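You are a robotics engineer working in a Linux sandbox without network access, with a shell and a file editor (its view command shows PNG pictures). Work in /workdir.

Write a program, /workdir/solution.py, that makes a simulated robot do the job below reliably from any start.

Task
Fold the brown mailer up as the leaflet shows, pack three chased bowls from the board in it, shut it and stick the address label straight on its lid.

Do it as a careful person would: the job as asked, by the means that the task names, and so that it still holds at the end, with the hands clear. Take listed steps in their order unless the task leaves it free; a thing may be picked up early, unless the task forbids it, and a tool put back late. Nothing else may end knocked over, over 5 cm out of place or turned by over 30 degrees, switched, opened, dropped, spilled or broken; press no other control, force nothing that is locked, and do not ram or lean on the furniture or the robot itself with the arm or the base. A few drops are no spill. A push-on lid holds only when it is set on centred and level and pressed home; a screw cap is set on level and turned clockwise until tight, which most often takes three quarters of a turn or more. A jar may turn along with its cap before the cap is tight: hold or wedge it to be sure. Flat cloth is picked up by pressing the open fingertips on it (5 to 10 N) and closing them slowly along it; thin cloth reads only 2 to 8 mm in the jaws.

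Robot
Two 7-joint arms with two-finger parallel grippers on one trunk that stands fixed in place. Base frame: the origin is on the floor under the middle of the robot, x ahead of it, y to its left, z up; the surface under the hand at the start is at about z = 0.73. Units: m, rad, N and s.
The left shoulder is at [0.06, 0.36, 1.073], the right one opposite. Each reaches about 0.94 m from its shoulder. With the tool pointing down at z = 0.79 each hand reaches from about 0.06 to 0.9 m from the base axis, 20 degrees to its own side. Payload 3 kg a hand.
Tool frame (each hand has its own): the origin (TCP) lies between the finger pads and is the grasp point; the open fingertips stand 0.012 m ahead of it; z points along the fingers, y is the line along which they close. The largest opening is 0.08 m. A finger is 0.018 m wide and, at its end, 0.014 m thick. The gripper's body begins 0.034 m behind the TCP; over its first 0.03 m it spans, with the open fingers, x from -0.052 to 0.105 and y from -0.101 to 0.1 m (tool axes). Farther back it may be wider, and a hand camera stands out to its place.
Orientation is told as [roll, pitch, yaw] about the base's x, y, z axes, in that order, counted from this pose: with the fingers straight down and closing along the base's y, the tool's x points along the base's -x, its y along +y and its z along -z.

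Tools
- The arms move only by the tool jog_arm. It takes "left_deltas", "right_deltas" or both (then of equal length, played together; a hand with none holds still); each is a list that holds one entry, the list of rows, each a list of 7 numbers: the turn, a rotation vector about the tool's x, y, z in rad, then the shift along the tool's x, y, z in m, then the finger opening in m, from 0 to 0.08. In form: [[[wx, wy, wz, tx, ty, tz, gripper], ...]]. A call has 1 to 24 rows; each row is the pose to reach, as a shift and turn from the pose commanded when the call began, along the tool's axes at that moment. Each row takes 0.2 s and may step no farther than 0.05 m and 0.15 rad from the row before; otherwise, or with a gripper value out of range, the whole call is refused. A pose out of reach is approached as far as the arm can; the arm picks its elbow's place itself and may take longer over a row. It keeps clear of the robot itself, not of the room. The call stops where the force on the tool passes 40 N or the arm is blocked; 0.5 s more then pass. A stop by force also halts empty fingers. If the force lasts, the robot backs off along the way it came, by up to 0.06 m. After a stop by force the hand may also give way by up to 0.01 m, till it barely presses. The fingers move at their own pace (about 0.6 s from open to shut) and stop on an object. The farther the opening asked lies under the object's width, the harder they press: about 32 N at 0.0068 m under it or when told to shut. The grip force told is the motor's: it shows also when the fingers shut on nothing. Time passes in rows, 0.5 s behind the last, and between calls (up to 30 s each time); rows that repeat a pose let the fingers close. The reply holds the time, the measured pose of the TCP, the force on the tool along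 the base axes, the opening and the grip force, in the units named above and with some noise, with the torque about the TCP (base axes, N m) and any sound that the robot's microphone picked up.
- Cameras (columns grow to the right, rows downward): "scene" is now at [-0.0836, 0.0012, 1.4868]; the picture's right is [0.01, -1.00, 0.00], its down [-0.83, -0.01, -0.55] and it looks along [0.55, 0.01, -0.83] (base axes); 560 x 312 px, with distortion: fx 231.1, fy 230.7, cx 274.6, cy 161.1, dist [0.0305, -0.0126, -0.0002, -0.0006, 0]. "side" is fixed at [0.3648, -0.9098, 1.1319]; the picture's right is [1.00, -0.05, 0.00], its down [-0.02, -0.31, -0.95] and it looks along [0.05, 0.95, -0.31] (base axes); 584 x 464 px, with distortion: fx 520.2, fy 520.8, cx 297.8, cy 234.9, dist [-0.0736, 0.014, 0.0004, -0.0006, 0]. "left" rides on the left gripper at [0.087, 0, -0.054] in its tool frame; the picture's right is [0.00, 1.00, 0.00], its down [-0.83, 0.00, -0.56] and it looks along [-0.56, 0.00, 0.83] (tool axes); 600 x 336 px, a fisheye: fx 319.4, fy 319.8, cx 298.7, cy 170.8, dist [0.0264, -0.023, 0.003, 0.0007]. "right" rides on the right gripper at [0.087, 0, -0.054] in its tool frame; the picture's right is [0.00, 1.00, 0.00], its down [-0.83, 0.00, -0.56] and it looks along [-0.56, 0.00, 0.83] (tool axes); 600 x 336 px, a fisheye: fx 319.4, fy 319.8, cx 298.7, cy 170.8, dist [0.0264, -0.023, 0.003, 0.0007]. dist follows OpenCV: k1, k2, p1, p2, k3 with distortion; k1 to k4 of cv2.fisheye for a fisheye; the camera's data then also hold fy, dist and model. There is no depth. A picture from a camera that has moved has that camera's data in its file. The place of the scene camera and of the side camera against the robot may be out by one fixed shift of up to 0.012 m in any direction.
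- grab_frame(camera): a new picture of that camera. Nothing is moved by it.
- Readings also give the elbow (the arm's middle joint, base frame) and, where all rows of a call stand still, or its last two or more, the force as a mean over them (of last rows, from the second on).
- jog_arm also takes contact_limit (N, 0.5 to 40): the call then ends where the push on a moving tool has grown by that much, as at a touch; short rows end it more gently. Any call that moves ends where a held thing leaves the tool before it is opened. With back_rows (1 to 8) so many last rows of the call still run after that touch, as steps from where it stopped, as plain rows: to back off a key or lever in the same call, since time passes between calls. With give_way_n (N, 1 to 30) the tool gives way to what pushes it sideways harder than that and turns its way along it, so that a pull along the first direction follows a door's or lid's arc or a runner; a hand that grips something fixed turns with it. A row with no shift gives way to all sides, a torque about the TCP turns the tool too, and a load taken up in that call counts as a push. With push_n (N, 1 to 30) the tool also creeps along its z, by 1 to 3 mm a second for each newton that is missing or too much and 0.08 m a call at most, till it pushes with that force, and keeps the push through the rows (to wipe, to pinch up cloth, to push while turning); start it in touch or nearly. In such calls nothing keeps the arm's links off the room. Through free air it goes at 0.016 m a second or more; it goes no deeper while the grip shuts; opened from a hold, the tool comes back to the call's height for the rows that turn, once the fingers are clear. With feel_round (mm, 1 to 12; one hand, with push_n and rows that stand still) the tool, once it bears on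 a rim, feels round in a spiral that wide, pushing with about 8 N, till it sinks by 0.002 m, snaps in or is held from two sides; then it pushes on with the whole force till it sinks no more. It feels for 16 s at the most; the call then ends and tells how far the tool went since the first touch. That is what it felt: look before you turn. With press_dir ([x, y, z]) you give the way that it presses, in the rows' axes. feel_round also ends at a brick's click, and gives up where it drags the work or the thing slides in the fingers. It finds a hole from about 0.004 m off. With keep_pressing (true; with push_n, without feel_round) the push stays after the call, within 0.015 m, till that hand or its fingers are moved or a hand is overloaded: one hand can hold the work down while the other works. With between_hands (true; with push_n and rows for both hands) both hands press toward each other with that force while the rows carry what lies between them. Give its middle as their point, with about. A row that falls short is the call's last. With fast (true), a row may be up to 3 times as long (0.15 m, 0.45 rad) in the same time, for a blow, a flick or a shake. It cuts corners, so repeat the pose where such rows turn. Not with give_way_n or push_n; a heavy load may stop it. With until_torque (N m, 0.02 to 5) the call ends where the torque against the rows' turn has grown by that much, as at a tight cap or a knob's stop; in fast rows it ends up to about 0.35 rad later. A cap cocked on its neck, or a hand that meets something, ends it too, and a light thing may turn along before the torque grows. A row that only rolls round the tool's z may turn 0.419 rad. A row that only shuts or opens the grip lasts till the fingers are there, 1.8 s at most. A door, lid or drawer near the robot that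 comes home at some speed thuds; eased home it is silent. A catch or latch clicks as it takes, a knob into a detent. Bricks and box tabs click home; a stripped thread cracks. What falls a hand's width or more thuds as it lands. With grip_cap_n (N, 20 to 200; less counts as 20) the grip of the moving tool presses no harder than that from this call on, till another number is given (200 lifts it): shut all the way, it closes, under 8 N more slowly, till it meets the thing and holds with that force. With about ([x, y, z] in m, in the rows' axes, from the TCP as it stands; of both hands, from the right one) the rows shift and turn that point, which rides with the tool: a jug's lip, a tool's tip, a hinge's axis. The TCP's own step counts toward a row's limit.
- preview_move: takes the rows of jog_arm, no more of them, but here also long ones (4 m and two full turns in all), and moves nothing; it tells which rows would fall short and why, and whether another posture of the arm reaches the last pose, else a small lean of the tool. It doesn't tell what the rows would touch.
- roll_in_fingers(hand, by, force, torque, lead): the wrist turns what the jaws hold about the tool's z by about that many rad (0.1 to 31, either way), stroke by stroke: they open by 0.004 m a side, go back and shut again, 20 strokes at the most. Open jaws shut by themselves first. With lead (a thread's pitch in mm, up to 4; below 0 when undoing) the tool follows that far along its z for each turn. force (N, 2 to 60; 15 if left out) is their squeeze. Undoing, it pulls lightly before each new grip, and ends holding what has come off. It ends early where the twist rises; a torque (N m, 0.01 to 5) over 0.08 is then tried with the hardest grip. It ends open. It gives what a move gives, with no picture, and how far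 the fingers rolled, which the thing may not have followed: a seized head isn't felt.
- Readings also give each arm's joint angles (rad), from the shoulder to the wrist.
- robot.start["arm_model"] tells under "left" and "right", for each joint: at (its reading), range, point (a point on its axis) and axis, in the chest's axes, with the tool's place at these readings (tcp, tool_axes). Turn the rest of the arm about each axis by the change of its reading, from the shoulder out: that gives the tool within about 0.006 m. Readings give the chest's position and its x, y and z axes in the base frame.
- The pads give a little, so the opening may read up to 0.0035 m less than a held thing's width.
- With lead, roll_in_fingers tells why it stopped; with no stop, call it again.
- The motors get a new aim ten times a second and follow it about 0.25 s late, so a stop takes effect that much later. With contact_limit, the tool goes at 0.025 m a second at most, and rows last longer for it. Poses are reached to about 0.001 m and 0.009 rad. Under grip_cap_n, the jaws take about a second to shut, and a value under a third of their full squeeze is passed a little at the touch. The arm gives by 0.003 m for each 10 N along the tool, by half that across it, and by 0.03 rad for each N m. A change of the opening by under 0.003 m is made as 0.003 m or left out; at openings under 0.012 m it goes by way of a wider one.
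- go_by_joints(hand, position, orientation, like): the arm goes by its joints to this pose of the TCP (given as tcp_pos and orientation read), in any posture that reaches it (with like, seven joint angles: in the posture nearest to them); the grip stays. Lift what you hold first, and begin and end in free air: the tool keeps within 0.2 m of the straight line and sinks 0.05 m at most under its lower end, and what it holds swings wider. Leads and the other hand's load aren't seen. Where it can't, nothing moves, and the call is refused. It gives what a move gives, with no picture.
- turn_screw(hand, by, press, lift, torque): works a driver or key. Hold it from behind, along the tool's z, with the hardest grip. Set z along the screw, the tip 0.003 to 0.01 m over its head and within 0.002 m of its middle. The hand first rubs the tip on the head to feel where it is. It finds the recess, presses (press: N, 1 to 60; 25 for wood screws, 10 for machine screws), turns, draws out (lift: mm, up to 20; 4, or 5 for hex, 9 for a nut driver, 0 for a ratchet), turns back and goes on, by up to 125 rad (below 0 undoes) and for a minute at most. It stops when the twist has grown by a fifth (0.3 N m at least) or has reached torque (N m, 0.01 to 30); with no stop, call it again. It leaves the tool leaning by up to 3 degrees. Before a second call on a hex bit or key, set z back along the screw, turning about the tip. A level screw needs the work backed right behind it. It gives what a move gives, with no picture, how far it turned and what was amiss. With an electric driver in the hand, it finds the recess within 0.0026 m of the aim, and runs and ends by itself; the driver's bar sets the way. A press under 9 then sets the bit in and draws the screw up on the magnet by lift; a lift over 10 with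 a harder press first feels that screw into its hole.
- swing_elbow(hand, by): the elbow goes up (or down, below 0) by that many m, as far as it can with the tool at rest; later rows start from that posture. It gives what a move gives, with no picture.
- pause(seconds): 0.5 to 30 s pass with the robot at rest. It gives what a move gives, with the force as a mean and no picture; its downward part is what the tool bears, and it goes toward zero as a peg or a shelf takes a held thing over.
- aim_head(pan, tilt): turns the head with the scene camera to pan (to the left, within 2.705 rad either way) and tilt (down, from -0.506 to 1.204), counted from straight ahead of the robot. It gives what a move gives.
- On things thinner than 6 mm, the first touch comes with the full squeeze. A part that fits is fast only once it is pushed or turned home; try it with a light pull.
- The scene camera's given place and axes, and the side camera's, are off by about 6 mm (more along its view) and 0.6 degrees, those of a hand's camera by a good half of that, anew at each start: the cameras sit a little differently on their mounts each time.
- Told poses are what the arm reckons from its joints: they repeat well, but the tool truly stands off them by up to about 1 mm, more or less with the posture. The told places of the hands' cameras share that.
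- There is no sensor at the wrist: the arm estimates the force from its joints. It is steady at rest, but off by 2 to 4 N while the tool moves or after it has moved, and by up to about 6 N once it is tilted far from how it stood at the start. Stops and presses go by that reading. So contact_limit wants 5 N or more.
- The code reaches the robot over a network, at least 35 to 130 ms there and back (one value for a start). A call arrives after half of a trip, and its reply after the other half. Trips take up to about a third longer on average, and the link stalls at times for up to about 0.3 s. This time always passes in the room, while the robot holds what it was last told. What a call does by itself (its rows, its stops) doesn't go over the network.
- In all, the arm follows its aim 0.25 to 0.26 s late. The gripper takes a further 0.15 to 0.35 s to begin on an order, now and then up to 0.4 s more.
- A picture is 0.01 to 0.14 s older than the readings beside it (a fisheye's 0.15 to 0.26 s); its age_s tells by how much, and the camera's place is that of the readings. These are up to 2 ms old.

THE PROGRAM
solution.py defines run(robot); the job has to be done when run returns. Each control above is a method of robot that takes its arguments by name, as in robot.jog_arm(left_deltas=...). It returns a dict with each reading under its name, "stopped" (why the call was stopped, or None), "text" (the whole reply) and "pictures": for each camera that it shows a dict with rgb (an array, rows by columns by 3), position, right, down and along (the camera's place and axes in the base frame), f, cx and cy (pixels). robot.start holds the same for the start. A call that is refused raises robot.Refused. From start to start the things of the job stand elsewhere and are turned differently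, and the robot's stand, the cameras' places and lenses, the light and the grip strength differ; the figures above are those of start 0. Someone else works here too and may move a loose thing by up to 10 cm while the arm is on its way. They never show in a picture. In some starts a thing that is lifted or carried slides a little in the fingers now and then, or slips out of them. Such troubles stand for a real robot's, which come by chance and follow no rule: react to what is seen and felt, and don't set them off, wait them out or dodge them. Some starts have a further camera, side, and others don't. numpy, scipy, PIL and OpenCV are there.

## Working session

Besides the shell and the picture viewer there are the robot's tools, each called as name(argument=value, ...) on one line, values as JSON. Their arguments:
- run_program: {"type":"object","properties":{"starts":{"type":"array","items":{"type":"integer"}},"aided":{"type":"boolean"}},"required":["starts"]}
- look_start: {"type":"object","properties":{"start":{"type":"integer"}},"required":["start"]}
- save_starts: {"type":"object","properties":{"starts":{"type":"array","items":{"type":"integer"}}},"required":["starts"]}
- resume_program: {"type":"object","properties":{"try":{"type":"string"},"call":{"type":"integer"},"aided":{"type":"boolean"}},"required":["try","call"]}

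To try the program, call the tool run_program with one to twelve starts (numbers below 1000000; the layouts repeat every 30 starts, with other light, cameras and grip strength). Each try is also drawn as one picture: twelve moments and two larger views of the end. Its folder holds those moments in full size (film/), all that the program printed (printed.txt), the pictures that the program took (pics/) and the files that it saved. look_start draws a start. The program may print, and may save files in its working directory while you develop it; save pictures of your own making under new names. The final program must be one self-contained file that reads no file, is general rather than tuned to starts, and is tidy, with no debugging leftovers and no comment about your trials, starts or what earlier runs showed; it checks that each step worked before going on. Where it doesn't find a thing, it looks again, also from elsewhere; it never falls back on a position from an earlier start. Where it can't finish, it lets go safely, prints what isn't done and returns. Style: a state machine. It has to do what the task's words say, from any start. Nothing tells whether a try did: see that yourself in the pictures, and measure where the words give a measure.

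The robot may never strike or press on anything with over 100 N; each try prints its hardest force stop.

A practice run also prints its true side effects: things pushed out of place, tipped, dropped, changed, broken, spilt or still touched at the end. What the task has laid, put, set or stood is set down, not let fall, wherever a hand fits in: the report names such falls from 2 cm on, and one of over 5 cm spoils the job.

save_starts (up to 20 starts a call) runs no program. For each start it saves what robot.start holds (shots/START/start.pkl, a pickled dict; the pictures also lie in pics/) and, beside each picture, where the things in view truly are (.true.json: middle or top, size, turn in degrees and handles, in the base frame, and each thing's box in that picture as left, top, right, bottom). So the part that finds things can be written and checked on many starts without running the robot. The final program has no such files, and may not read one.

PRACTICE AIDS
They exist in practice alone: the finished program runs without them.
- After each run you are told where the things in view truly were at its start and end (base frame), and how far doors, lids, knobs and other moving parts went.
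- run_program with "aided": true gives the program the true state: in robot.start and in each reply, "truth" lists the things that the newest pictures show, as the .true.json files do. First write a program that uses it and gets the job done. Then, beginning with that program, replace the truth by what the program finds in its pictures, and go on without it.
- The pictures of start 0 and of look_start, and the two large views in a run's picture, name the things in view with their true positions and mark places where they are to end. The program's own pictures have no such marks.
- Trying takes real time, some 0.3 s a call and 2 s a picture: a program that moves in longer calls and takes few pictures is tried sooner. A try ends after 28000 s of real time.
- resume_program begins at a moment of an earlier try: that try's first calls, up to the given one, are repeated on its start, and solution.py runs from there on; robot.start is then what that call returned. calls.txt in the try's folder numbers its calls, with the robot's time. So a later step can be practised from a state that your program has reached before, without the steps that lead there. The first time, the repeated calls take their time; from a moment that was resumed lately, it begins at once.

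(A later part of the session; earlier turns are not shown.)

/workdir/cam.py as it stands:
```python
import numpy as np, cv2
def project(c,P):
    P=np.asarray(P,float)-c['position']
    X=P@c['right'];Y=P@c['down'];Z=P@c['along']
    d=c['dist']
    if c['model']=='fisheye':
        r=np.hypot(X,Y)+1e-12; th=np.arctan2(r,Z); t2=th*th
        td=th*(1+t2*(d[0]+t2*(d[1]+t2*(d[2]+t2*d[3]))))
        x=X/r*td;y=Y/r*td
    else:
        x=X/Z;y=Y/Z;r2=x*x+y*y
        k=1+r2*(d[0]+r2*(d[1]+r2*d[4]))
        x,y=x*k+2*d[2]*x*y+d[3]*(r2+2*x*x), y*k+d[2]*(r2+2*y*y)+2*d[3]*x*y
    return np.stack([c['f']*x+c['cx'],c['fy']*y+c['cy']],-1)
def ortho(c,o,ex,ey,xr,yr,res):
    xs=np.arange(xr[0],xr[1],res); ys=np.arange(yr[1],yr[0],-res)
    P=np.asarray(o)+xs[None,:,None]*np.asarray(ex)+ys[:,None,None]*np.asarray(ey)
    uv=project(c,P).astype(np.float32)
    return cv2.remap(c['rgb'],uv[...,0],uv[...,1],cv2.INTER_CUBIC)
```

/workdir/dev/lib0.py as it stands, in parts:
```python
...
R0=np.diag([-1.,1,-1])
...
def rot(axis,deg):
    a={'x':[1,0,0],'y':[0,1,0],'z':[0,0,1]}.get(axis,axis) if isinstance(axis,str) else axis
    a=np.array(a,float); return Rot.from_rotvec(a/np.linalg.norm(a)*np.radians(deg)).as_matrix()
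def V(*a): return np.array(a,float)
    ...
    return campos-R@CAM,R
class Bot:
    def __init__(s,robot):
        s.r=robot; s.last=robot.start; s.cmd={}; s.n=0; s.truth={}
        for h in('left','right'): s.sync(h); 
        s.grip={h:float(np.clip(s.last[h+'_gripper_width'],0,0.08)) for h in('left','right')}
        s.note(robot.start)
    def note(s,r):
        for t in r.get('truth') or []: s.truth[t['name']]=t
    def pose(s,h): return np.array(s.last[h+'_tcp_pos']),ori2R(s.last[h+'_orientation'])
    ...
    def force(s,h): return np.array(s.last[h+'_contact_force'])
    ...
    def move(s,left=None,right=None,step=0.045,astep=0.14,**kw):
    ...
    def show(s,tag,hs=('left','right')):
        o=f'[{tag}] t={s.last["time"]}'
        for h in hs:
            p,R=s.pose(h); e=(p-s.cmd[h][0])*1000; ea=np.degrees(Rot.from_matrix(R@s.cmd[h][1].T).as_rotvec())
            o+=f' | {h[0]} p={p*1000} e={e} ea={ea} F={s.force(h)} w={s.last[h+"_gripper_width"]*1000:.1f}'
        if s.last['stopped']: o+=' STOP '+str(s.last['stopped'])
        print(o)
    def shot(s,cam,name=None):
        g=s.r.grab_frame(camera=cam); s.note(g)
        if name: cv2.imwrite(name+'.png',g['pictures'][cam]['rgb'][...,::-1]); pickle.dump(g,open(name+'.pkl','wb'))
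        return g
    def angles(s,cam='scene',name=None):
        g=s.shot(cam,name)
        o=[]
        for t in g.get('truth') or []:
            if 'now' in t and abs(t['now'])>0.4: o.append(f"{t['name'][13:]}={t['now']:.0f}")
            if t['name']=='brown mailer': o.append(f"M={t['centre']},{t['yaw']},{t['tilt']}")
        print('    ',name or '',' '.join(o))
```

View /workdir/v/a.png

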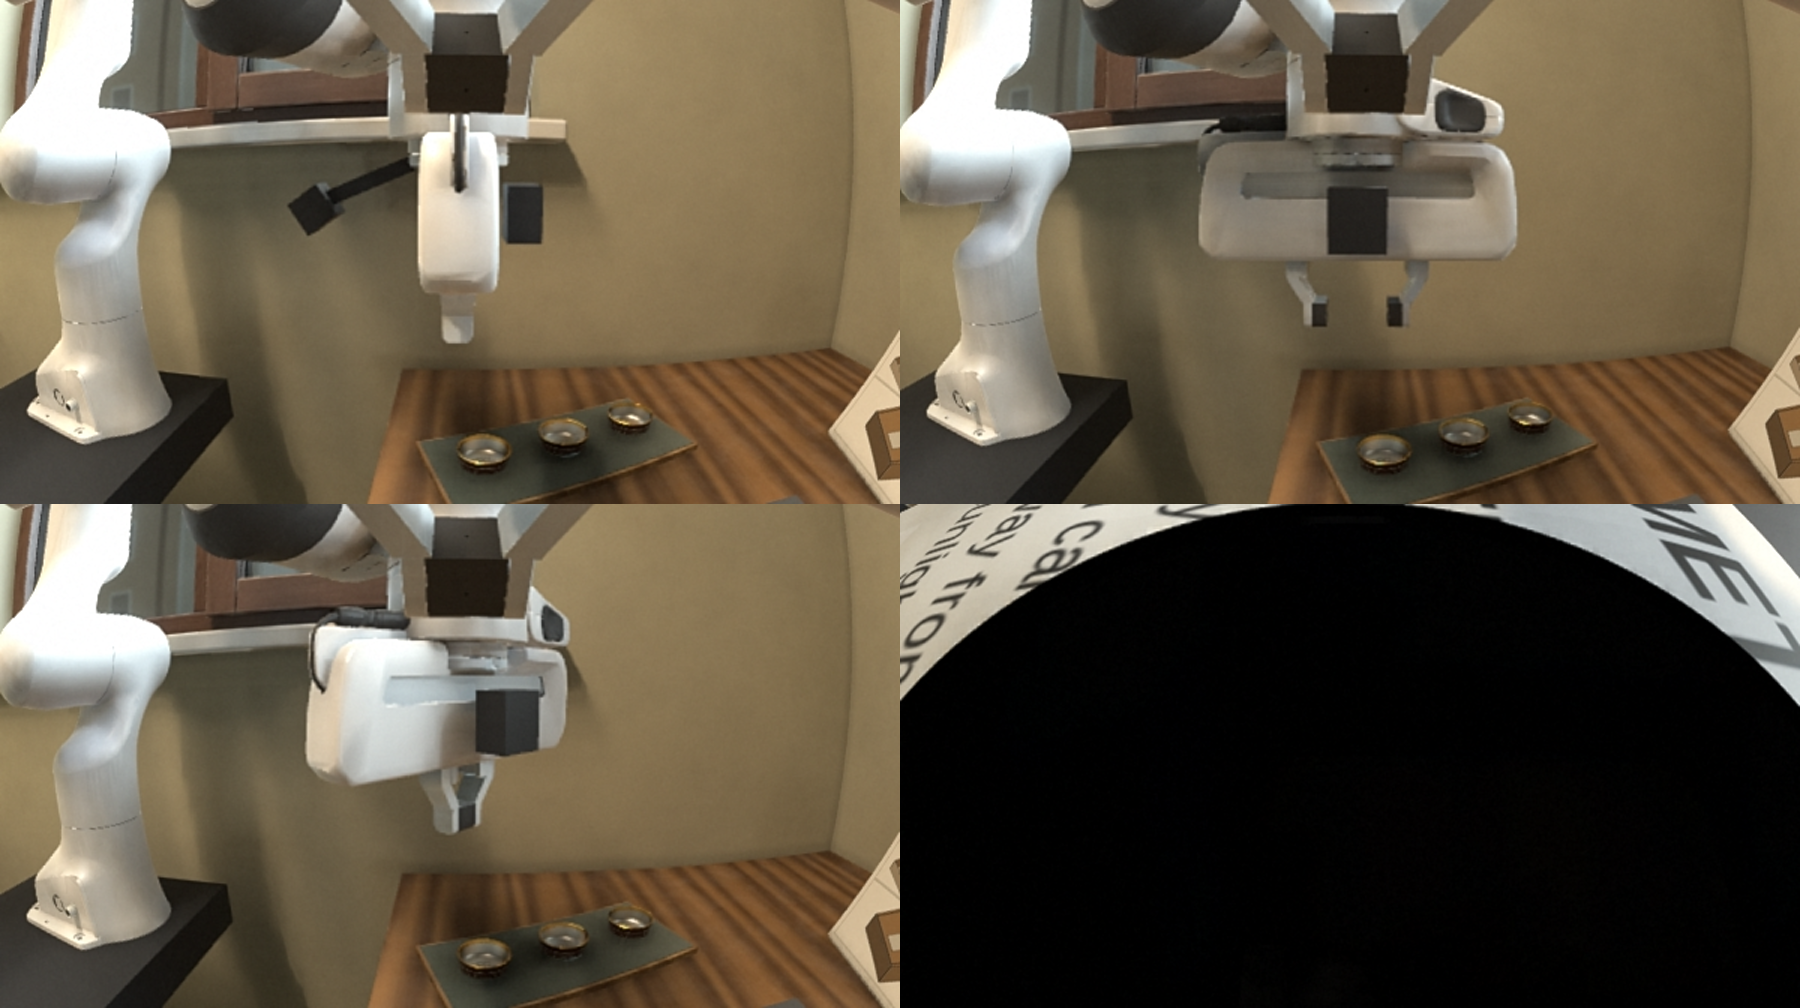

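```bash
cd /workdir; cat >> cam.py <<'EOF'
def grid(im,xr,yr,res,step=10,major=50):
    im=im[...,::-1].copy()
    for x in range(int(np.ceil(xr[0]*1000/step))*step,int(xr[1]*1000),step):
        u=int(round((x/1000-xr[0])/res)); cv2.line(im,(u,0),(u,im.shape[0] if x%major==0 else 10),(255,255,0),1)
        if x%(2*step)==0: cv2.putText(im,str(x),(u-14,24),0,0.4,(0,255,255),1)
    for y in range(int(np.ceil(yr[0]*1000/step))*step,int(yr[1]*1000),step):
        v=int(round((yr[1]-y/1000)/res)); cv2.line(im,(0,v),(im.shape[1] if y%major==0 else 10,v),(255,255,0),1)
        if y%(2*step)==0: cv2.putText(im,str(y),(12,v+4),0,0.4,(0,255,255),1)
    return im
EOF
python3 -c "
from cam import *
import pickle
o=[]
for n,y in [('hand0',0.2),('hand1',0.2)]:
    c=pickle.load(open(f'runs/004_start19/{n}.pkl','rb'))['pictures']['right']
    res=0.0003; xr=(-0.125,0.125); yr=(-0.03,0.16)
    o.append(grid(ortho(c,[0.5,y,0.95],[1,0,0],[0,0,1],xr,yr,res),xr,yr,res))
cv2.imwrite('v/a.png',np.hstack(o))
"
```

```text
(no output)
```

View /workdir/v/a.png

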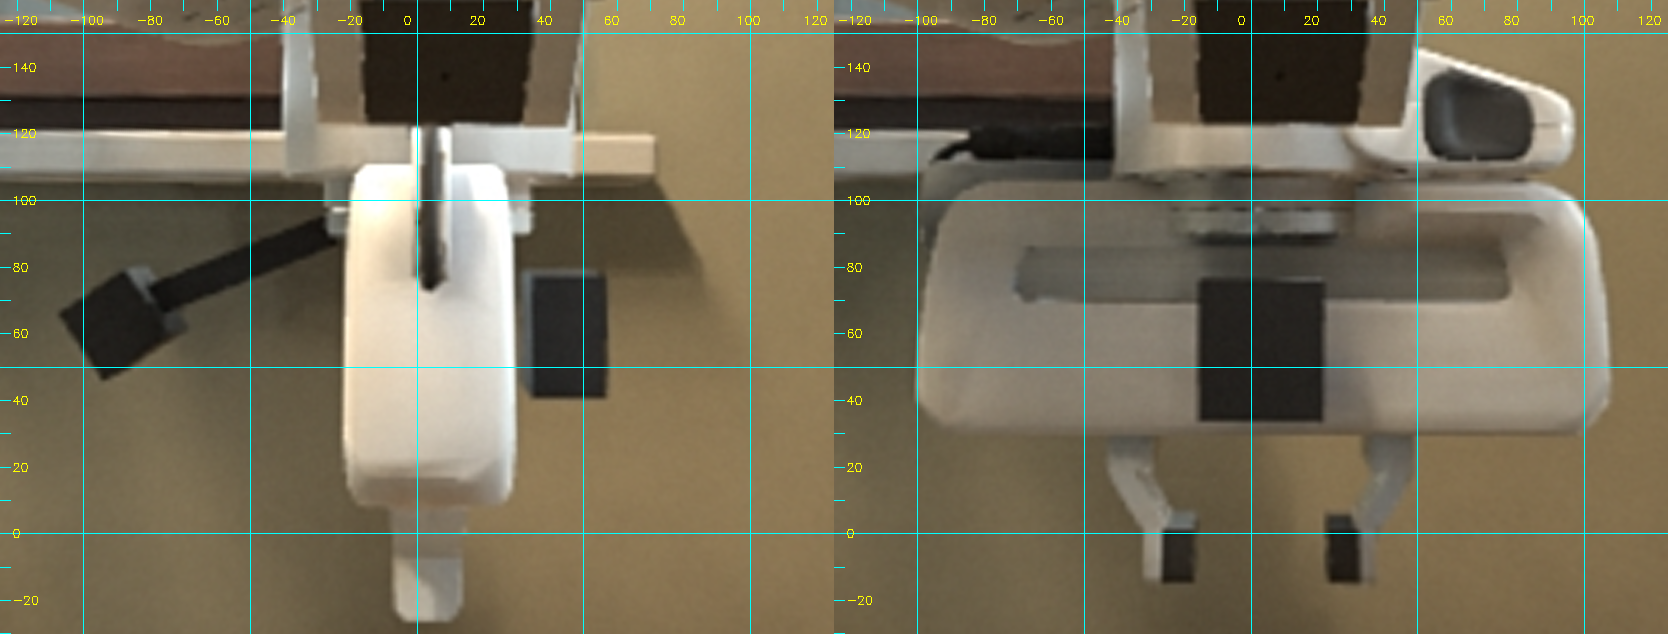

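```bash
cd /workdir/dev; cat > e2.py <<'EOF'
def run(robot):
    b=Bot(robot)
    M=V(*b.truth['brown mailer']['centre'])
    Rl=rot('z',-90)@R0; Rr=rot('z',90)@R0
    r=b.move(left=[(V(0.546,0.235,0.9),Rl,0.0)],right=[(V(0.546,-0.03,0.9),Rr,0.0)])
    b.move(right=[(M+V(0,-0.03,0.018),Rr)],left=[(M+V(0,0.233,0.016),Rl)]); b.show('e')
    r=b.move(right=[(None,None)]*6,push_n=12,keep_pressing=True); b.show('g')
    r=b.move(left=[(M+V(0,0.233,0.0),Rl)],step=0.001,contact_limit=8); b.show('h',['left'])
    p=b.pose('left')[0]
    b.move(left=[(p+V(0,0,0.0007),Rl)]); b.show('i',['left'])
    for k in range(8):
        b.move(left=[(V(0.546,0.001+0.2145+0.009+0.003-0.001*k,p[2]+0.0007),Rl),(None,None)],step=0.002); b.show('j',['left'])
        if b.force('left')[1]>4.5: break
    b.shot('left','l0')
    p=b.cmd['left'][0]
    for k in range(1,7):
        a=np.radians(4*k); L=0.111
        b.move(left=[(p+V(0,-L*(1-np.cos(a)),L*np.sin(a)),Rl)],step=0.002); b.show('k',['left']);b.angles('left',f's{k}')
EOF
./mk lib0.py e2.py
```

```text
(no output)
```

run_program(starts=[19], aided=true)

```text
start 19: the program ran to its end; ended at 26 s after 25 calls; force stops 0; side effects: parcel is still touched; picture: runs/005_start19/film.png
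truly, at the start (base frame, m): brown mailer middle [0.546, 0.001, 0.731], turned -90.0 degrees; chased bowl middle [0.619, 0.35, 0.751], turned -71.0 degrees; brown mailer inside top [0.55, 0.001, 0.733], turned -90.0 degrees; chased bowl middle [0.529, 0.318, 0.751], turned -71.0 degrees; chased bowl middle [0.709, 0.381, 0.751], turned -71.0 degrees; address label middle [0.528, -0.323, 0.805], turned -92.0 degrees; brown mailer right front ear middle [0.462, -0.125, 0.731], turned to -0.0 degrees (shut 90.0, open 0.0); brown mailer front wall middle [0.461, 0.001, 0.731], turned to 0.0 degrees (shut 90.0, open 0.0); brown mailer right outer wall middle [0.546, -0.129, 0.731], turned to -0.0 degrees (shut 90.0, open 0.0); brown mailer right wall top middle [0.546, -0.159, 0.731], turned to 0.0 degrees (shut 90.0, open 0.0); brown mailer right inner wall middle [0.546, -0.188, 0.731], turned to 0.0 degrees (shut 90.0, open 0.0); brown mailer right back ear middle [0.631, -0.125, 0.731], turned to 0.0 degrees (shut 90.0, open 0.0); brown mailer back wall middle [0.632, 0.001, 0.731], turned to -0.0 degrees (shut 90.0, open 0.0); brown mailer left front ear middle [0.462, 0.127, 0.731], turned to -0.0 degrees (shut 90.0, open 0.0); brown mailer left outer wall middle [0.546, 0.131, 0.731], turned to -0.0 degrees (shut 90.0, open 0.0); board middle [0.619, 0.35, 0.735], turned -71.0 degrees
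truly, at the end (base frame, m): brown mailer middle [0.547, 0.001, 0.731], turned -90.0 degrees; chased bowl middle [0.619, 0.35, 0.751], turned -71.0 degrees; brown mailer inside top [0.551, 0.001, 0.733], turned -90.0 degrees; chased bowl middle [0.529, 0.318, 0.751], turned -71.0 degrees; chased bowl middle [0.709, 0.381, 0.751], turned -71.0 degrees; address label middle [0.528, -0.323, 0.805], turned -92.0 degrees; brown mailer left inner wall middle [0.547, 0.19, 0.733], turned to 0.5 degrees (shut 90.0, open 0.0); brown mailer left wall top middle [0.547, 0.16, 0.732], turned to 0.8 degrees (shut 90.0, open 0.0); brown mailer front wall middle [0.462, 0.001, 0.732], turned to 0.0 degrees (shut 90.0, open 0.0); brown mailer back wall middle [0.633, 0.001, 0.732], turned to 0.0 degrees (shut 90.0, open 0.0); brown mailer left outer wall middle [0.547, 0.131, 0.732], turned to 0.8 degrees (shut 90.0, open 0.0); brown mailer right outer wall middle [0.547, -0.129, 0.732], turned to 0.0 degrees (shut 90.0, open 0.0); brown mailer right front ear middle [0.463, -0.125, 0.732], turned to 0.0 degrees (shut 90.0, open 0.0); brown mailer right back ear middle [0.631, -0.125, 0.732], turned to 0.0 degrees (shut 90.0, open 0.0); brown mailer right wall top middle [0.547, -0.159, 0.732], turned to -0.0 degrees (shut 90.0, open 0.0); brown mailer left front ear middle [0.463, 0.126, 0.732], turned to 0.0 degrees (shut 90.0, open 0.0)
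truly, parts that move: brown mailer right front ear turns from 90 (shut) to 0 (open) degrees: -0 at the start, -0 to -0 on the way, 0 at the end; brown mailer front wall turns from 90 (shut) to 0 (open) degrees: 0 at the start, 0 to 0 on the way, 0 at the end; brown mailer right outer wall turns from 90 (shut) to 0 (open) degrees: -0 at the start, -0 to -0 on the way, 0 at the end; brown mailer right wall top turns from 90 (shut) to 0 (open) degrees: 0 at the start, 0 to 0 on the way, -0 at the end; brown mailer right inner wall turns from 90 (shut) to 0 (open) degrees: 0 at the start, 0 to 0 on the way, 0 at the end; brown mailer right back ear turns from 90 (shut) to 0 (open) degrees: 0 at the start, 0 to 0 on the way, 0 at the end; brown mailer back wall turns from 90 (shut) to 0 (open) degrees: -0 at the start, -0 to -0 on the way, 0 at the end; brown mailer left front ear turns from 90 (shut) to 0 (open) degrees: -0 at the start, -0 to -0 on the way, 0 at the end
2 -0.  -0.1] F=[-1.8 -0.1 -0.2] w=0.0 | r p=[545.6 -29.6 748.8] e=[-0.4 -0.6 -0.2] ea=[-0.1  0.1 -0.1] F=[ 0.5 -0.2  1.4] w=0.0
[g] t=6.3 | l p=[546.2 234.2 747.3] e=[0.2 0.2 0.3] ea=[ 0.2 -0.  -0.1] F=[-1.5  0.  -0.5] w=0.0 | r p=[545.9 -29.4 744.7] e=[0. 0. 0.] ea=[0. 0. 0.] F=[-2.7 -2.3 11.8] w=0.0
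[h] t=8.9 | l p=[545.7 234.  741.7] e=[0. 0. 0.] ea=[0. 0. 0.] F=[-0.4  0.3 -0.3] w=0.0 STOP stopped in row 10 (left hand): the force on the tool changed by as much as was asked; the commanded pose now lies on the row's line, as far along as the tool got
[i] t=9.6 | l p=[546.8 233.7 742.1] e=[ 1.1 -0.3 -0.3] ea=[-0.3 -0.1 -0.1] F=[-0.3  0.5 -1.1] w=0.0
[j] t=11.2 | l p=[546.5 227.8 742.4] e=[ 0.5  0.3 -0. ] ea=[-0.3  0.  -0.1] F=[ 0.1  1.4 -1.2] w=0.0
[j] t=12.2 | l p=[546.6 226.6 742.6] e=[0.6 0.1 0.2] ea=[-0.3 -0.1 -0.1] F=[ 0.3  1.5 -0.9] w=0.0
[j] t=13.2 | l p=[546.1 225.9 742.6] e=[0.1 0.4 0.2] ea=[-0.3 -0.1 -0.1] F=[ 0.3  1.2 -0.9] w=0.0
[j] t=14.2 | l p=[546.3 224.1 742.7] e=[ 0.3 -0.4  0.3] ea=[-0.3  0.  -0.1] F=[ 0.2  0.9 -0.9] w=0.0
[j] t=15.2 | l p=[546.1 223.6 742.8] e=[0.1 0.1 0.4] ea=[-0.3  0.  -0.1] F=[-0.1  1.7 -1. ] w=0.0
[j] t=16.2 | l p=[546.8 223.4 742.5] e=[0.8 0.9 0.1] ea=[-0.2  0.  -0.1] F=[-0.9  3.7 -0.9] w=0.0
[j] t=17.2 | l p=[546.8 223.3 742.5] e=[0.8 1.8 0.1] ea=[-0.1 -0.   0.1] F=[-0.3  6.4 -0.8] w=0.0
[k] t=18.7 | l p=[546.9 221.5 750.3] e=[0.9 0.3 0.2] ea=[-0.2 -0.1 -0. ] F=[-1.   0.2 -1.7] w=0.0
     s1 M=[0.547, 0.0, 0.731],-90.0,0 left inner wall=0 left wall top=1 left outer wall=1
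[k] t=20.2 | l p=[546.1 220.7 757.3] e=[ 0.1  0.3 -0.5] ea=[-0.2  0.  -0. ] F=[-0.7  0.3 -1.5] w=0.0
     s2 M=[0.547, 0.001, 0.731],-90.0,0 left inner wall=0 left wall top=1 left outer wall=1
[k] t=21.7 | l p=[546.6 219.3 765.1] e=[ 0.6  0.2 -0.4] ea=[-0.2  0.  -0. ] F=[-1.2  0.8 -0.9] w=0.0
     s3 M=[0.547, 0.001, 0.731],-90.0,0 left inner wall=0 left wall top=1 left outer wall=1
[k] t=23.2 | l p=[546.6 217.7 773. ] e=[0.6 0.5 0. ] ea=[-0.2  0.  -0. ] F=[-1.2  0.3 -1. ] w=0.0
     s4 M=[0.547, 0.001, 0.731],-90.0,0 left inner wall=0 left wall top=1 left outer wall=1
[k] t=24.7 | l p=[546.5 215.2 780.3] e=[ 0.5  0.4 -0.1] ea=[-0.2  0.  -0. ] F=[-0.5  0.8 -1.6] w=0.0
     s5 M=[0.547, 0.001, 0.731],-90.0,0 left inner wall=0 left wall top=1 left outer wall=1
[k] t=26.2 | l p=[546.1 211.7 787.9] e=[ 0.1 -0.2  0.4] ea=[-0.2  0.  -0. ] F=[-0.6  0.9 -1.1] w=0.0
     s6 M=[0.547, 0.001, 0.731],-90.0,0 left inner wall=0 left wall top=1 left outer wall=1
```

```bash
cd /workdir/dev; sed -i 's/{t\[.now.\]:.0f}/{t["'"'"'now'"'"'"]:.1f}/' lib0.py; python3 - <<'EOF'
s=open('lib0.py').read()
i=s.index("            if 'now' in t and"); j=s.index("\n",i)
s=s[:i]+"            if 'now' in t and abs(t['now'])>0.4: o.append(short(t['name'])+'=%.1f'%t['now'])"+s[j:]
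s=s.replace("class Bot:","def short(n): return ''.join(w[0] for w in n[13:].split()).upper() if 'lid'!=n[13:] else 'LID'\nclass Bot:")
open('lib0.py','w').write(s)
EOF
cat > e3.py <<'EOF'
def run(robot):
    b=Bot(robot)
    M=V(*b.truth['brown mailer']['centre'])
    Rr=rot('z',90)@R0
    r=b.move(left=[(V(0.546,0.2,0.9),R0,0.08)],right=[(V(0.546,-0.06,0.9),Rr,0.0)])
    b.move(right=[(M+V(0,-0.06,0.018),Rr)]); 
    r=b.move(right=[(None,None)]*6,push_n=15,keep_pressing=True); b.show('g')
    # pad of the +y finger against the edge
    R=rot('x',-4)@R0
    tip=V(0,0.04,0.012)
    def at(q): return (q-R@tip,R)
    q=V(0.546,0.001+0.2145+0.006,0.73)
    b.move(left=[at(q+V(0,0,0.05)),at(q+V(0,0,0.005))]); b.show('e',['left'])
    r=b.move(left=[at(q+V(0,0,-0.005))],step=0.001,contact_limit=8); b.show('h',['left'])
    q[2]=(b.pose('left')[0]+R@tip)[2]+0.0005; print(q*1000)
    for k in range(8):
        q[1]=0.001+0.2145+0.002-0.001*k
        b.move(left=[at(q),(None,None)],step=0.002); b.show('j',['left'])
        if b.force('left')[1]>5.5: break
    b.shot('left','l0')
    for k,z in enumerate([1,2,4,6,9,13,18,24,30]):
        L=0.111; z/=1000
        b.move(left=[at(q+V(0,-(L-np.sqrt(L*L-z*z))*1.3,z))],step=0.002); b.show('k',['left']);b.angles('left',f's{k}')
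EOF
./mk lib0.py e3.py
```

```text
(no output)
```

run_program(starts=[19], aided=true)

```text
start 19: the program ran to its end; ended at 27 s after 30 calls; force stops 0; side effects: parcel is still touched; parcel left inner is still touched; picture: runs/006_start19/film.png
truly, at the start (base frame, m): brown mailer middle [0.546, 0.001, 0.731], turned -90.0 degrees; chased bowl middle [0.619, 0.35, 0.751], turned -71.0 degrees; brown mailer inside top [0.55, 0.001, 0.733], turned -90.0 degrees; chased bowl middle [0.529, 0.318, 0.751], turned -71.0 degrees; chased bowl middle [0.709, 0.381, 0.751], turned -71.0 degrees; address label middle [0.528, -0.323, 0.805], turned -92.0 degrees; brown mailer right front ear middle [0.462, -0.125, 0.731], turned to -0.0 degrees (shut 90.0, open 0.0); brown mailer front wall middle [0.461, 0.001, 0.731], turned to 0.0 degrees (shut 90.0, open 0.0); brown mailer right outer wall middle [0.546, -0.129, 0.731], turned to -0.0 degrees (shut 90.0, open 0.0); brown mailer right wall top middle [0.546, -0.159, 0.731], turned to 0.0 degrees (shut 90.0, open 0.0); brown mailer right inner wall middle [0.546, -0.188, 0.731], turned to 0.0 degrees (shut 90.0, open 0.0); brown mailer right back ear middle [0.631, -0.125, 0.731], turned to 0.0 degrees (shut 90.0, open 0.0); brown mailer back wall middle [0.632, 0.001, 0.731], turned to -0.0 degrees (shut 90.0, open 0.0); brown mailer left front ear middle [0.462, 0.127, 0.731], turned to -0.0 degrees (shut 90.0, open 0.0); brown mailer left outer wall middle [0.546, 0.131, 0.731], turned to -0.0 degrees (shut 90.0, open 0.0); board middle [0.619, 0.35, 0.735], turned -71.0 degrees
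truly, at the end (base frame, m): brown mailer middle [0.547, 0.001, 0.731], turned -90.0 degrees; chased bowl middle [0.619, 0.35, 0.751], turned -71.0 degrees; brown mailer inside top [0.551, 0.001, 0.733], turned -90.0 degrees; chased bowl middle [0.529, 0.318, 0.751], turned -71.0 degrees; chased bowl middle [0.709, 0.381, 0.751], turned -71.0 degrees; address label middle [0.528, -0.323, 0.805], turned -92.0 degrees; brown mailer left inner wall middle [0.547, 0.187, 0.751], turned to 7.6 degrees (shut 90.0, open 0.0); brown mailer left wall top middle [0.547, 0.16, 0.74], turned to 8.1 degrees (shut 90.0, open 0.0); brown mailer left outer wall middle [0.547, 0.131, 0.735], turned to 8.0 degrees (shut 90.0, open 0.0); brown mailer right outer wall middle [0.547, -0.129, 0.732], turned to 0.0 degrees (shut 90.0, open 0.0); brown mailer right wall top middle [0.547, -0.159, 0.732], turned to -0.0 degrees (shut 90.0, open 0.0); brown mailer left front ear middle [0.463, 0.127, 0.732], turned to 0.0 degrees (shut 90.0, open 0.0); brown mailer front wall middle [0.462, 0.001, 0.732], turned to 0.0 degrees (shut 90.0, open 0.0); brown mailer left back ear middle [0.631, 0.127, 0.732], turned to 0.0 degrees (shut 90.0, open 0.0); brown mailer back wall middle [0.633, 0.001, 0.731], turned to -0.0 degrees (shut 90.0, open 0.0); brown mailer right front ear middle [0.463, -0.125, 0.732], turned to 0.0 degrees (shut 90.0, open 0.0)
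truly, parts that move: brown mailer right front ear turns from 90 (shut) to 0 (open) degrees: -0 at the start, -0 to -0 on the way, 0 at the end; brown mailer front wall turns from 90 (shut) to 0 (open) degrees: 0 at the start, 0 to 0 on the way, 0 at the end; brown mailer right outer wall turns from 90 (shut) to 0 (open) degrees: -0 at the start, -0 to -0 on the way, 0 at the end; brown mailer right wall top turns from 90 (shut) to 0 (open) degrees: 0 at the start, 0 to 0 on the way, -0 at the end; brown mailer right inner wall turns from 90 (shut) to 0 (open) degrees: 0 at the start, 0 to 0 on the way, -0 at the end; brown mailer right back ear turns from 90 (shut) to 0 (open) degrees: 0 at the start, 0 to 0 on the way, 0 at the end; brown mailer back wall turns from 90 (shut) to 0 (open) degrees: -0 at the start, -0 to -0 on the way, -0 at the end; brown mailer left front ear turns from 90 (shut) to 0 (open) degrees: -0 at the start, -0 to -0 on the way, 0 at the end
r p=[545.7 -58.9 744.8] e=[0. 0. 0.] ea=[0. 0. 0.] F=[-3.8 -3.6 15. ] w=0.0
[e] t=7.6 | l p=[546.2 181.8 749.9] e=[ 0.2 -0.6  0.1] ea=[-0.1 -0.1  0.1] F=[-0.2  0.4 -0.6] w=80.0
[h] t=10.1 | l p=[546.2 182.3 745. ] e=[0. 0. 0.] ea=[0. 0. 0.] F=[ 0.4  0.3 -0.4] w=80.0 STOP stopped in row 10 (left hand): the force on the tool changed by as much as was asked; the commanded pose now lies on the row's line, as far along as the tool got
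[546.  221.5 730.7]
[j] t=11.3 | l p=[545.9 178.9 745.6] e=[-0.1  0.5  0.1] ea=[-0.2 -0.2 -0.3] F=[ 0.1  1.5 -1.7] w=80.0
[j] t=12.3 | l p=[546.  177.6 745.9] e=[0.  0.2 0.4] ea=[-0.2 -0.2 -0.3] F=[ 0.2  1.8 -1.4] w=80.0
[j] t=13.3 | l p=[545.6 176.6 745.6] e=[-0.4  0.2  0.1] ea=[-0.1 -0.2 -0.3] F=[ 0.1  1.3 -1.2] w=80.0
[j] t=14.3 | l p=[545.7 175.5 745.8] e=[-0.3  0.1  0.3] ea=[-0.2 -0.2 -0.3] F=[ 0.2  2.  -1.5] w=80.0
[j] t=15.3 | l p=[545.7 175.3 745.5] e=[-0.3  0.9  0. ] ea=[-0.  -0.2 -0.2] F=[ 0.2  4.1 -1.1] w=80.0
[j] t=16.3 | l p=[545.8 175.2 745.5] e=[-0.2  1.8  0. ] ea=[-0.  -0.1 -0.2] F=[ 0.1  6.1 -1.1] w=80.0
[k] t=17.2 | l p=[545.8 175.2 746.3] e=[-0.2  1.8 -0.2] ea=[-0.  -0.1 -0.2] F=[ 0.3  6.  -1. ] w=80.0
     s0 M=[0.547, 0.001, 0.731],-90.0,0 LOW=0.5
[k] t=18.1 | l p=[545.8 175.2 747.2] e=[-0.2  1.8 -0.3] ea=[-0.  -0.1 -0.1] F=[ 0.4  5.6 -1.6] w=80.0
     s1 M=[0.547, 0.001, 0.731],-90.0,0 LOW=0.9
[k] t=19.2 | l p=[545.7 175.1 749. ] e=[-0.3  1.8 -0.5] ea=[-0.  -0.1 -0.1] F=[ 0.   5.7 -1.6] w=80.0
     s2 M=[0.547, 0.001, 0.731],-90.0,0 LOW=1.7
[k] t=20.3 | l p=[546.  174.9 751.6] e=[0.  1.7 0.1] ea=[-0.  -0.1 -0.1] F=[-0.1  5.6 -2. ] w=80.0
     s3 M=[0.547, 0.001, 0.731],-90.0,0 LIW=0.9 LWT=1.2 LOW=2.1
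[k] t=21.4 | l p=[546.  174.6 754.3] e=[ 0.   1.6 -0.2] ea=[-0.  -0.1 -0.1] F=[-0.6  5.7 -1.6] w=80.0
     s4 M=[0.547, 0.001, 0.731],-90.0,0 LIW=1.7 LWT=2.0 LOW=2.7
[k] t=22.7 | l p=[546.4 174.2 758.5] e=[0.4 1.8 0. ] ea=[-0.  -0.1 -0.1] F=[-0.2  5.6 -1.3] w=80.0
     s5 M=[0.547, 0.001, 0.731],-90.0,0 LIW=3.0 LWT=3.3 LOW=3.6
[k] t=24.0 | l p=[546.5 173.2 763.7] e=[0.5 1.7 0.2] ea=[-0.  -0.1 -0.1] F=[-0.8  5.4 -1.2] w=80.0
     s6 M=[0.547, 0.001, 0.731],-90.0,0 LIW=4.5 LWT=5.0 LOW=4.8
[k] t=25.5 | l p=[546.7 171.7 769.3] e=[ 0.7  1.7 -0.2] ea=[-0.  -0.1 -0.1] F=[-0.3  5.2 -0.8] w=80.0
     s7 M=[0.547, 0.001, 0.731],-90.0,0 LIW=6.1 LWT=6.5 LOW=6.4
[k] t=27.0 | l p=[546.6 169.9 775.3] e=[ 0.6  1.8 -0.2] ea=[-0.  -0.1 -0.1] F=[-0.8  4.9 -1.3] w=80.0
     s8 M=[0.547, 0.001, 0.731],-90.0,0 LIW=7.6 LWT=8.1 LOW=8.0
```

```bash
cd /workdir/dev; cat > e4.py <<'EOF'
def run(robot):
    b=Bot(robot)
    M=V(0.546,0.001,0.73)
    Rr=rot('x',25)@rot('z',90)@R0
    R=rot('y',-4)@rot('z',-90)@R0     # tool y = +x base
    r=b.move(left=[(V(0.47,0.06,0.9),R,0.08)],right=[(V(0.546,-0.08,0.9),Rr,0.0)])
    b.move(right=[(M+V(0,-0.08,0.022),Rr)]); 
    r=b.move(right=[(None,None)]*6,push_n=15,press_dir=list(Rr.T@V(0,0,-1)),keep_pressing=True); b.show('g')
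    tip=V(0,-0.04,0.012)
    def at(q): return (q-R@tip,R)
    q=M+V(-0.1115-0.006,0.05,0)
    b.move(left=[at(q+V(0,0,0.05)),at(q+V(0,0,0.005))]); b.show('e',['left'])
    r=b.move(left=[at(q+V(0,0,-0.005))],step=0.001,contact_limit=8); b.show('h',['left'])
    q[2]=(b.pose('left')[0]+R@tip)[2]+0.0005; print(q*1000); dz=q[2]-0.73
    for k in range(8):
        q[0]=0.546-0.1115-0.002+0.001*k
        b.move(left=[at(q),(None,None)],step=0.002); 
        if b.force('left')[0]<-5: break
    b.show('j',['left'])
    H=M+V(-0.059,0.05,dz); L=H[0]-q[0]; print(L)
    def arc(a): return at(H+V(-L*np.cos(np.radians(a)),0,L*np.sin(np.radians(a))))
    for a in [3,8,15,25,35]:
        b.move(left=[arc(a)],step=0.002); b.show('k',['left']);b.angles('left',f'a{a}')
    b.move(left=[(b.cmd['left'][0]+V(-0.02,0,0),R)]); b.angles('left','rel')
    robot.pause(seconds=5); b.angles('left')
    # closed fingers push from outside
    b.move(left=[(M+V(-0.15,0.05,0.09),R),(None,None,0.0),(None,None),(None,None)])
    R=rot('z',-90)@R0; tip=V(0,0.014,0.012)
    b.move(left=[at(M+V(-0.125,0.05,0.08)),at(M+V(-0.125,0.05,0.005))])
    for a,h in [(60,0.02),(90,0.035),(110,0.035),(130,0.03),(150,0.02),(170,0.008)]:
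        x=-0.059-h/np.tan(np.radians(a))-0.0015/np.sin(np.radians(a))
        if a==60: x=-0.059-0.0525*np.cos(np.radians(a))
        if a<140: b.move(left=[at(M+V(-0.115,0.05,h)),at(M+V(x,0.05,h))],step=0.01)
        else: b.move(left=[at(M+V(-0.115,0.05,0.035)),at(M+V(-0.03,0.05,0.035)),at(M+V(x,0.05,h))],step=0.01)
        b.show(f'push{a}',['left']); b.angles('left',f'p{a}')
        b.move(left=[at(M+V(-0.06,0.05,0.04))]*(a>140)+[at(M+V(-0.115,0.05,h))],step=0.02); b.angles('left',f'r{a}')
        if a in(90,130,170): robot.pause(seconds=20); b.angles('left')
EOF
./mk lib0.py e4.py
```

```text
(no output)
```

run_program(starts=[19], aided=true)

```text
start 19: the program ran to its end; ended at 125 s after 59 calls; force stops 0; side effects: parcel is still touched; picture: runs/007_start19/film.png
truly, at the start (base frame, m): brown mailer middle [0.546, 0.001, 0.731], turned -90.0 degrees; chased bowl middle [0.619, 0.35, 0.751], turned -71.0 degrees; brown mailer inside top [0.55, 0.001, 0.733], turned -90.0 degrees; chased bowl middle [0.529, 0.318, 0.751], turned -71.0 degrees; chased bowl middle [0.709, 0.381, 0.751], turned -71.0 degrees; address label middle [0.528, -0.323, 0.805], turned -92.0 degrees; brown mailer right front ear middle [0.462, -0.125, 0.731], turned to -0.0 degrees (shut 90.0, open 0.0); brown mailer front wall middle [0.461, 0.001, 0.731], turned to 0.0 degrees (shut 90.0, open 0.0); brown mailer right outer wall middle [0.546, -0.129, 0.731], turned to -0.0 degrees (shut 90.0, open 0.0); brown mailer right wall top middle [0.546, -0.159, 0.731], turned to 0.0 degrees (shut 90.0, open 0.0); brown mailer right inner wall middle [0.546, -0.188, 0.731], turned to 0.0 degrees (shut 90.0, open 0.0); brown mailer right back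 ear middle [0.631, -0.125, 0.731], turned to 0.0 degrees (shut 90.0, open 0.0); brown mailer back wall middle [0.632, 0.001, 0.731], turned to -0.0 degrees (shut 90.0, open 0.0); brown mailer left front ear middle [0.462, 0.127, 0.731], turned to -0.0 degrees (shut 90.0, open 0.0); brown mailer left outer wall middle [0.546, 0.131, 0.731], turned to -0.0 degrees (shut 90.0, open 0.0); board middle [0.619, 0.35, 0.735], turned -71.0 degrees
truly, at the end (base frame, m): brown mailer middle [0.55, 0.0, 0.731], turned -92.0 degrees; chased bowl middle [0.619, 0.35, 0.751], turned -71.0 degrees; brown mailer inside top [0.554, 0.0, 0.733], turned -92.0 degrees; chased bowl middle [0.529, 0.318, 0.751], turned -71.0 degrees; chased bowl middle [0.709, 0.381, 0.751], turned -71.0 degrees; address label middle [0.528, -0.323, 0.805], turned -92.0 degrees; brown mailer right outer wall middle [0.547, -0.13, 0.732], turned to 0.0 degrees (shut 90.0, open 0.0); brown mailer front wall middle [0.465, 0.003, 0.732], turned to 1.3 degrees (shut 90.0, open 0.0); brown mailer right wall top middle [0.546, -0.159, 0.732], turned to -0.0 degrees (shut 90.0, open 0.0); brown mailer left front ear middle [0.47, 0.128, 0.732], turned to -0.0 degrees (shut 90.0, open 0.0); brown mailer right front ear middle [0.463, -0.123, 0.732], turned to -0.0 degrees (shut 90.0, open 0.0); brown mailer right back ear middle [0.631, -0.128, 0.732], turned to 0.0 degrees (shut 90.0, open 0.0); brown mailer right inner wall middle [0.545, -0.189, 0.732], turned to -0.0 degrees (shut 90.0, open 0.0); brown mailer back wall middle [0.636, -0.002, 0.731], turned to 0.0 degrees (shut 90.0, open 0.0); brown mailer left outer wall middle [0.554, 0.13, 0.731], turned to -0.0 degrees (shut 90.0, open 0.0); brown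 mailer right lid wing middle [0.718, -0.116, 0.732], turned to 0.0 degrees (shut 90.0, open 0.0)
truly, parts that move: brown mailer right front ear turns from 90 (shut) to 0 (open) degrees: -0 at the start, -0 to -0 on the way, -0 at the end; brown mailer front wall turns from 90 (shut) to 0 (open) degrees: 0 at the start, 0 to 1.9 on the way, 1.3 at the end; brown mailer right outer wall turns from 90 (shut) to 0 (open) degrees: -0 at the start, -0 to -0 on the way, 0 at the end; brown mailer right wall top turns from 90 (shut) to 0 (open) degrees: 0 at the start, 0 to 0 on the way, -0 at the end; brown mailer right inner wall turns from 90 (shut) to 0 (open) degrees: 0 at the start, 0 to 0 on the way, -0 at the end; brown mailer right back ear turns from 90 (shut) to 0 (open) degrees: 0 at the start, 0 to 0 on the way, 0 at the end; brown mailer back wall turns from 90 (shut) to 0 (open) degrees: -0 at the start, -0 to -0 on the way, 0 at the end; brown mailer left front ear turns from 90 (shut) to 0 (open) degrees: -0 at the start, -0 to -0 on the way, -0 at the end
.3  50.6 745.6] e=[0. 0. 0.] ea=[0. 0. 0.] F=[-1.4  0.2  0.5] w=80.0 STOP stopped in row 9 (left hand): the force on the tool changed by as much as was asked; the commanded pose now lies on the row's line, as far along as the tool got
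[428.5  51.  731.3]
[j] t=20.6 | l p=[477.7  51.7 745.3] e=[-0.9  0.7 -0.8] ea=[ 0.1  0.3 -0.1] F=[-4.2  1.6  1. ] w=80.0
0.04749999999999999
[k] t=21.6 | l p=[478.5  51.7 747.6] e=[-0.1  0.7 -1. ] ea=[ 0.1  0.1 -0. ] F=[-3.8  1.2 -1.5] w=80.0
     a3 M=[0.55, 0.0, 0.731],-91.0,0 FW=1.9
[k] t=22.9 | l p=[479.7  51.4 752.4] e=[ 0.7  0.4 -0.3] ea=[ 0.  -0.   0.1] F=[-0.8 -0.2 -1.1] w=80.0
     a8 M=[0.55, 0.0, 0.731],-92.0,0 FW=1.4
[k] t=24.2 | l p=[480.2  51.6 757.4] e=[ 0.   0.6 -1. ] ea=[-0.   0.1  0.1] F=[-0.8  0.1 -1.5] w=80.0
     a15 M=[0.55, 0.0, 0.731],-92.0,0 FW=1.4
[k] t=25.9 | l p=[484.   51.8 766.1] e=[ 1.   0.8 -0.1] ea=[-0.   0.1  0.1] F=[-0.6  0.5 -1.3] w=80.0
     a25 M=[0.55, 0.0, 0.731],-92.0,0 FW=1.4
[k] t=27.6 | l p=[488.   51.8 772.7] e=[ 0.8  0.8 -0.6] ea=[-0.   0.1  0.1] F=[-0.4  0.3 -0.1] w=80.0
     a35 M=[0.55, 0.0, 0.731],-92.0,0 FW=1.4
     rel M=[0.55, 0.0, 0.731],-92.0,0 FW=1.4
      M=[0.55, 0.0, 0.731],-92.0,0 FW=1.4
[push60] t=40.0 | l p=[446.8  52.1 761.7] e=[ 0.   1.1 -0.3] ea=[0.2 0.  0.1] F=[-1.6  0.5  0.1] w=0.0
     p60 M=[0.55, 0.0, 0.731],-92.0,0 FW=1.4
     r60 M=[0.55, 0.0, 0.731],-92.0,0 FW=1.4
[push90] t=43.5 | l p=[472.1  51.8 776.2] e=[ 0.6  0.8 -0.8] ea=[0.1 0.  0.1] F=[-1.6  0.4 -0.2] w=0.0
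     p90 M=[0.55, 0.0, 0.731],-92.0,0 FW=1.4
     r90 M=[0.55, 0.0, 0.731],-92.0,0 FW=1.4
      M=[0.55, 0.0, 0.731],-92.0,0 FW=1.4
[push110] t=67.8 | l p=[484.2  52.2 776.5] e=[ 0.1  1.2 -0.5] ea=[0.1 0.  0.1] F=[-1.  -0.1 -0.1] w=0.0
     p110 M=[0.55, 0.0, 0.731],-92.0,0 FW=1.4
     r110 M=[0.55, 0.0, 0.731],-92.0,0 FW=1.4
[push130] t=71.8 | l p=[496.7  51.6 771.7] e=[ 0.5  0.6 -0.3] ea=[0.1 0.  0.1] F=[-0.8 -0.3  0.6] w=0.0
     p130 M=[0.55, 0.0, 0.731],-92.0,0 FW=1.4
     r130 M=[0.55, 0.0, 0.731],-92.0,0 FW=1.4
      M=[0.55, 0.0, 0.731],-92.0,0 FW=1.4
[push150] t=97.2 | l p=[504.8  51.  761.8] e=[ 0.2 -0.  -0.2] ea=[ 0.1 -0.1  0.1] F=[-1.3  0.9  1. ] w=0.0
     p150 M=[0.55, 0.0, 0.731],-92.0,0 FW=1.3
     r150 M=[0.55, 0.0, 0.731],-92.0,0 FW=1.3
[push170] t=102.4 | l p=[509.8  51.  749.5] e=[ 0.1 -0.  -0.5] ea=[ 0.1 -0.1  0.1] F=[-0.9 -0.1  0.1] w=0.0
     p170 M=[0.55, 0.0, 0.731],-92.0,0 FW=1.3
     r170 M=[0.55, 0.0, 0.731],-92.0,0 FW=1.3
      M=[0.55, 0.0, 0.731],-92.0,0 FW=1.3
```

```bash
cd /workdir/dev; cat > e5.py <<'EOF'
def run(robot):
    b=Bot(robot)
    M=V(0.546,0.001,0.73)
    Rr=rot('x',25)@rot('z',90)@R0
    R=rot('y',-1.5)@rot('z',-90)@R0     # tool y = +x base
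    w=0.072
    r=b.move(left=[(V(0.47,0.06,0.9),R,w)],right=[(V(0.546,-0.2,0.9),Rr,0.0)])
    tip=V(0,w/2,0.012)
    def at(q,RR=None):
        RR=R if RR is None else RR
        return (q-RR@tip,RR)
    q=M+V(-0.1115-0.004+w,0.04,0.003)
    b.move(left=[at(q+V(0,0,0.05)),at(q+V(0,0,0.004))]); b.show('e',['left'])
    r=b.move(left=[at(q+V(0,0,-0.003))],step=0.002); b.show('h',['left'])
    for w in [0.069,0.066,0.063]:
        b.move(left=[(None,None,w),(None,None),(None,None)]); b.show('w',['left']); print(b.last['left_finger_force']); b.angles('left')
    p0=b.cmd['left'][0]
    piv=p0+R@V(0,w/2+0.014,0.012)
    for a in [3,8,15,22,30]:
        Q=rot('y',a)
        b.move(left=[(piv+Q@(p0-piv),Q@R)],step=0.004,astep=0.04); b.show('k',['left']);b.angles('left',f'a{a}')
    b.move(left=[(None,None,0.08),(None,None),(None,None)]); b.angles('left','rel')
    b.move(left=[(b.cmd['left'][0]+V(0,0,0.06),None)]); b.angles('left','rel')
    robot.pause(seconds=5); b.angles('left')
    b.move(left=[(M+V(-0.15,0.05,0.09),R),(None,None,0.0),(None,None),(None,None)])
    b.move(right=[(M+V(0,-0.06,0.1),Rr),(M+V(0,-0.06,0.022),Rr)]); 
    r=b.move(right=[(None,None)]*6,push_n=15,press_dir=list(Rr.T@V(0,0,-1)),keep_pressing=True); b.show('g')
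    R=rot('z',-90)@R0; tip=V(0,0.014,0.012)
    b.move(left=[at(M+V(-0.125,0.05,0.08)),at(M+V(-0.125,0.05,0.003))])
    for a,h in [(60,0.003),(90,0.035),(110,0.035),(130,0.03),(150,0.02),(170,0.008)]:
        x=-0.059-h/np.tan(np.radians(a))-0.0015/np.sin(np.radians(a))
        if a==60: x=-0.059-0.0525*np.cos(np.radians(a))
        if a<140: b.move(left=[at(M+V(-0.115,0.05,h)),at(M+V(x,0.05,h))],step=0.01)
        else: b.move(left=[at(M+V(-0.115,0.05,0.035)),at(M+V(-0.03,0.05,0.035)),at(M+V(x,0.05,h))],step=0.01)
        b.show(f'push{a}',['left']); b.angles('left',f'p{a}')
        b.move(left=[at(M+V(-0.06,0.05,0.04))]*(a>140)+[at(M+V(-0.115,0.05,h))],step=0.02); b.angles('left',f'r{a}')
        if a in(90,130,170): robot.pause(seconds=20); b.angles('left')
EOF
./mk lib0.py e5.py
```

```text
(no output)
```

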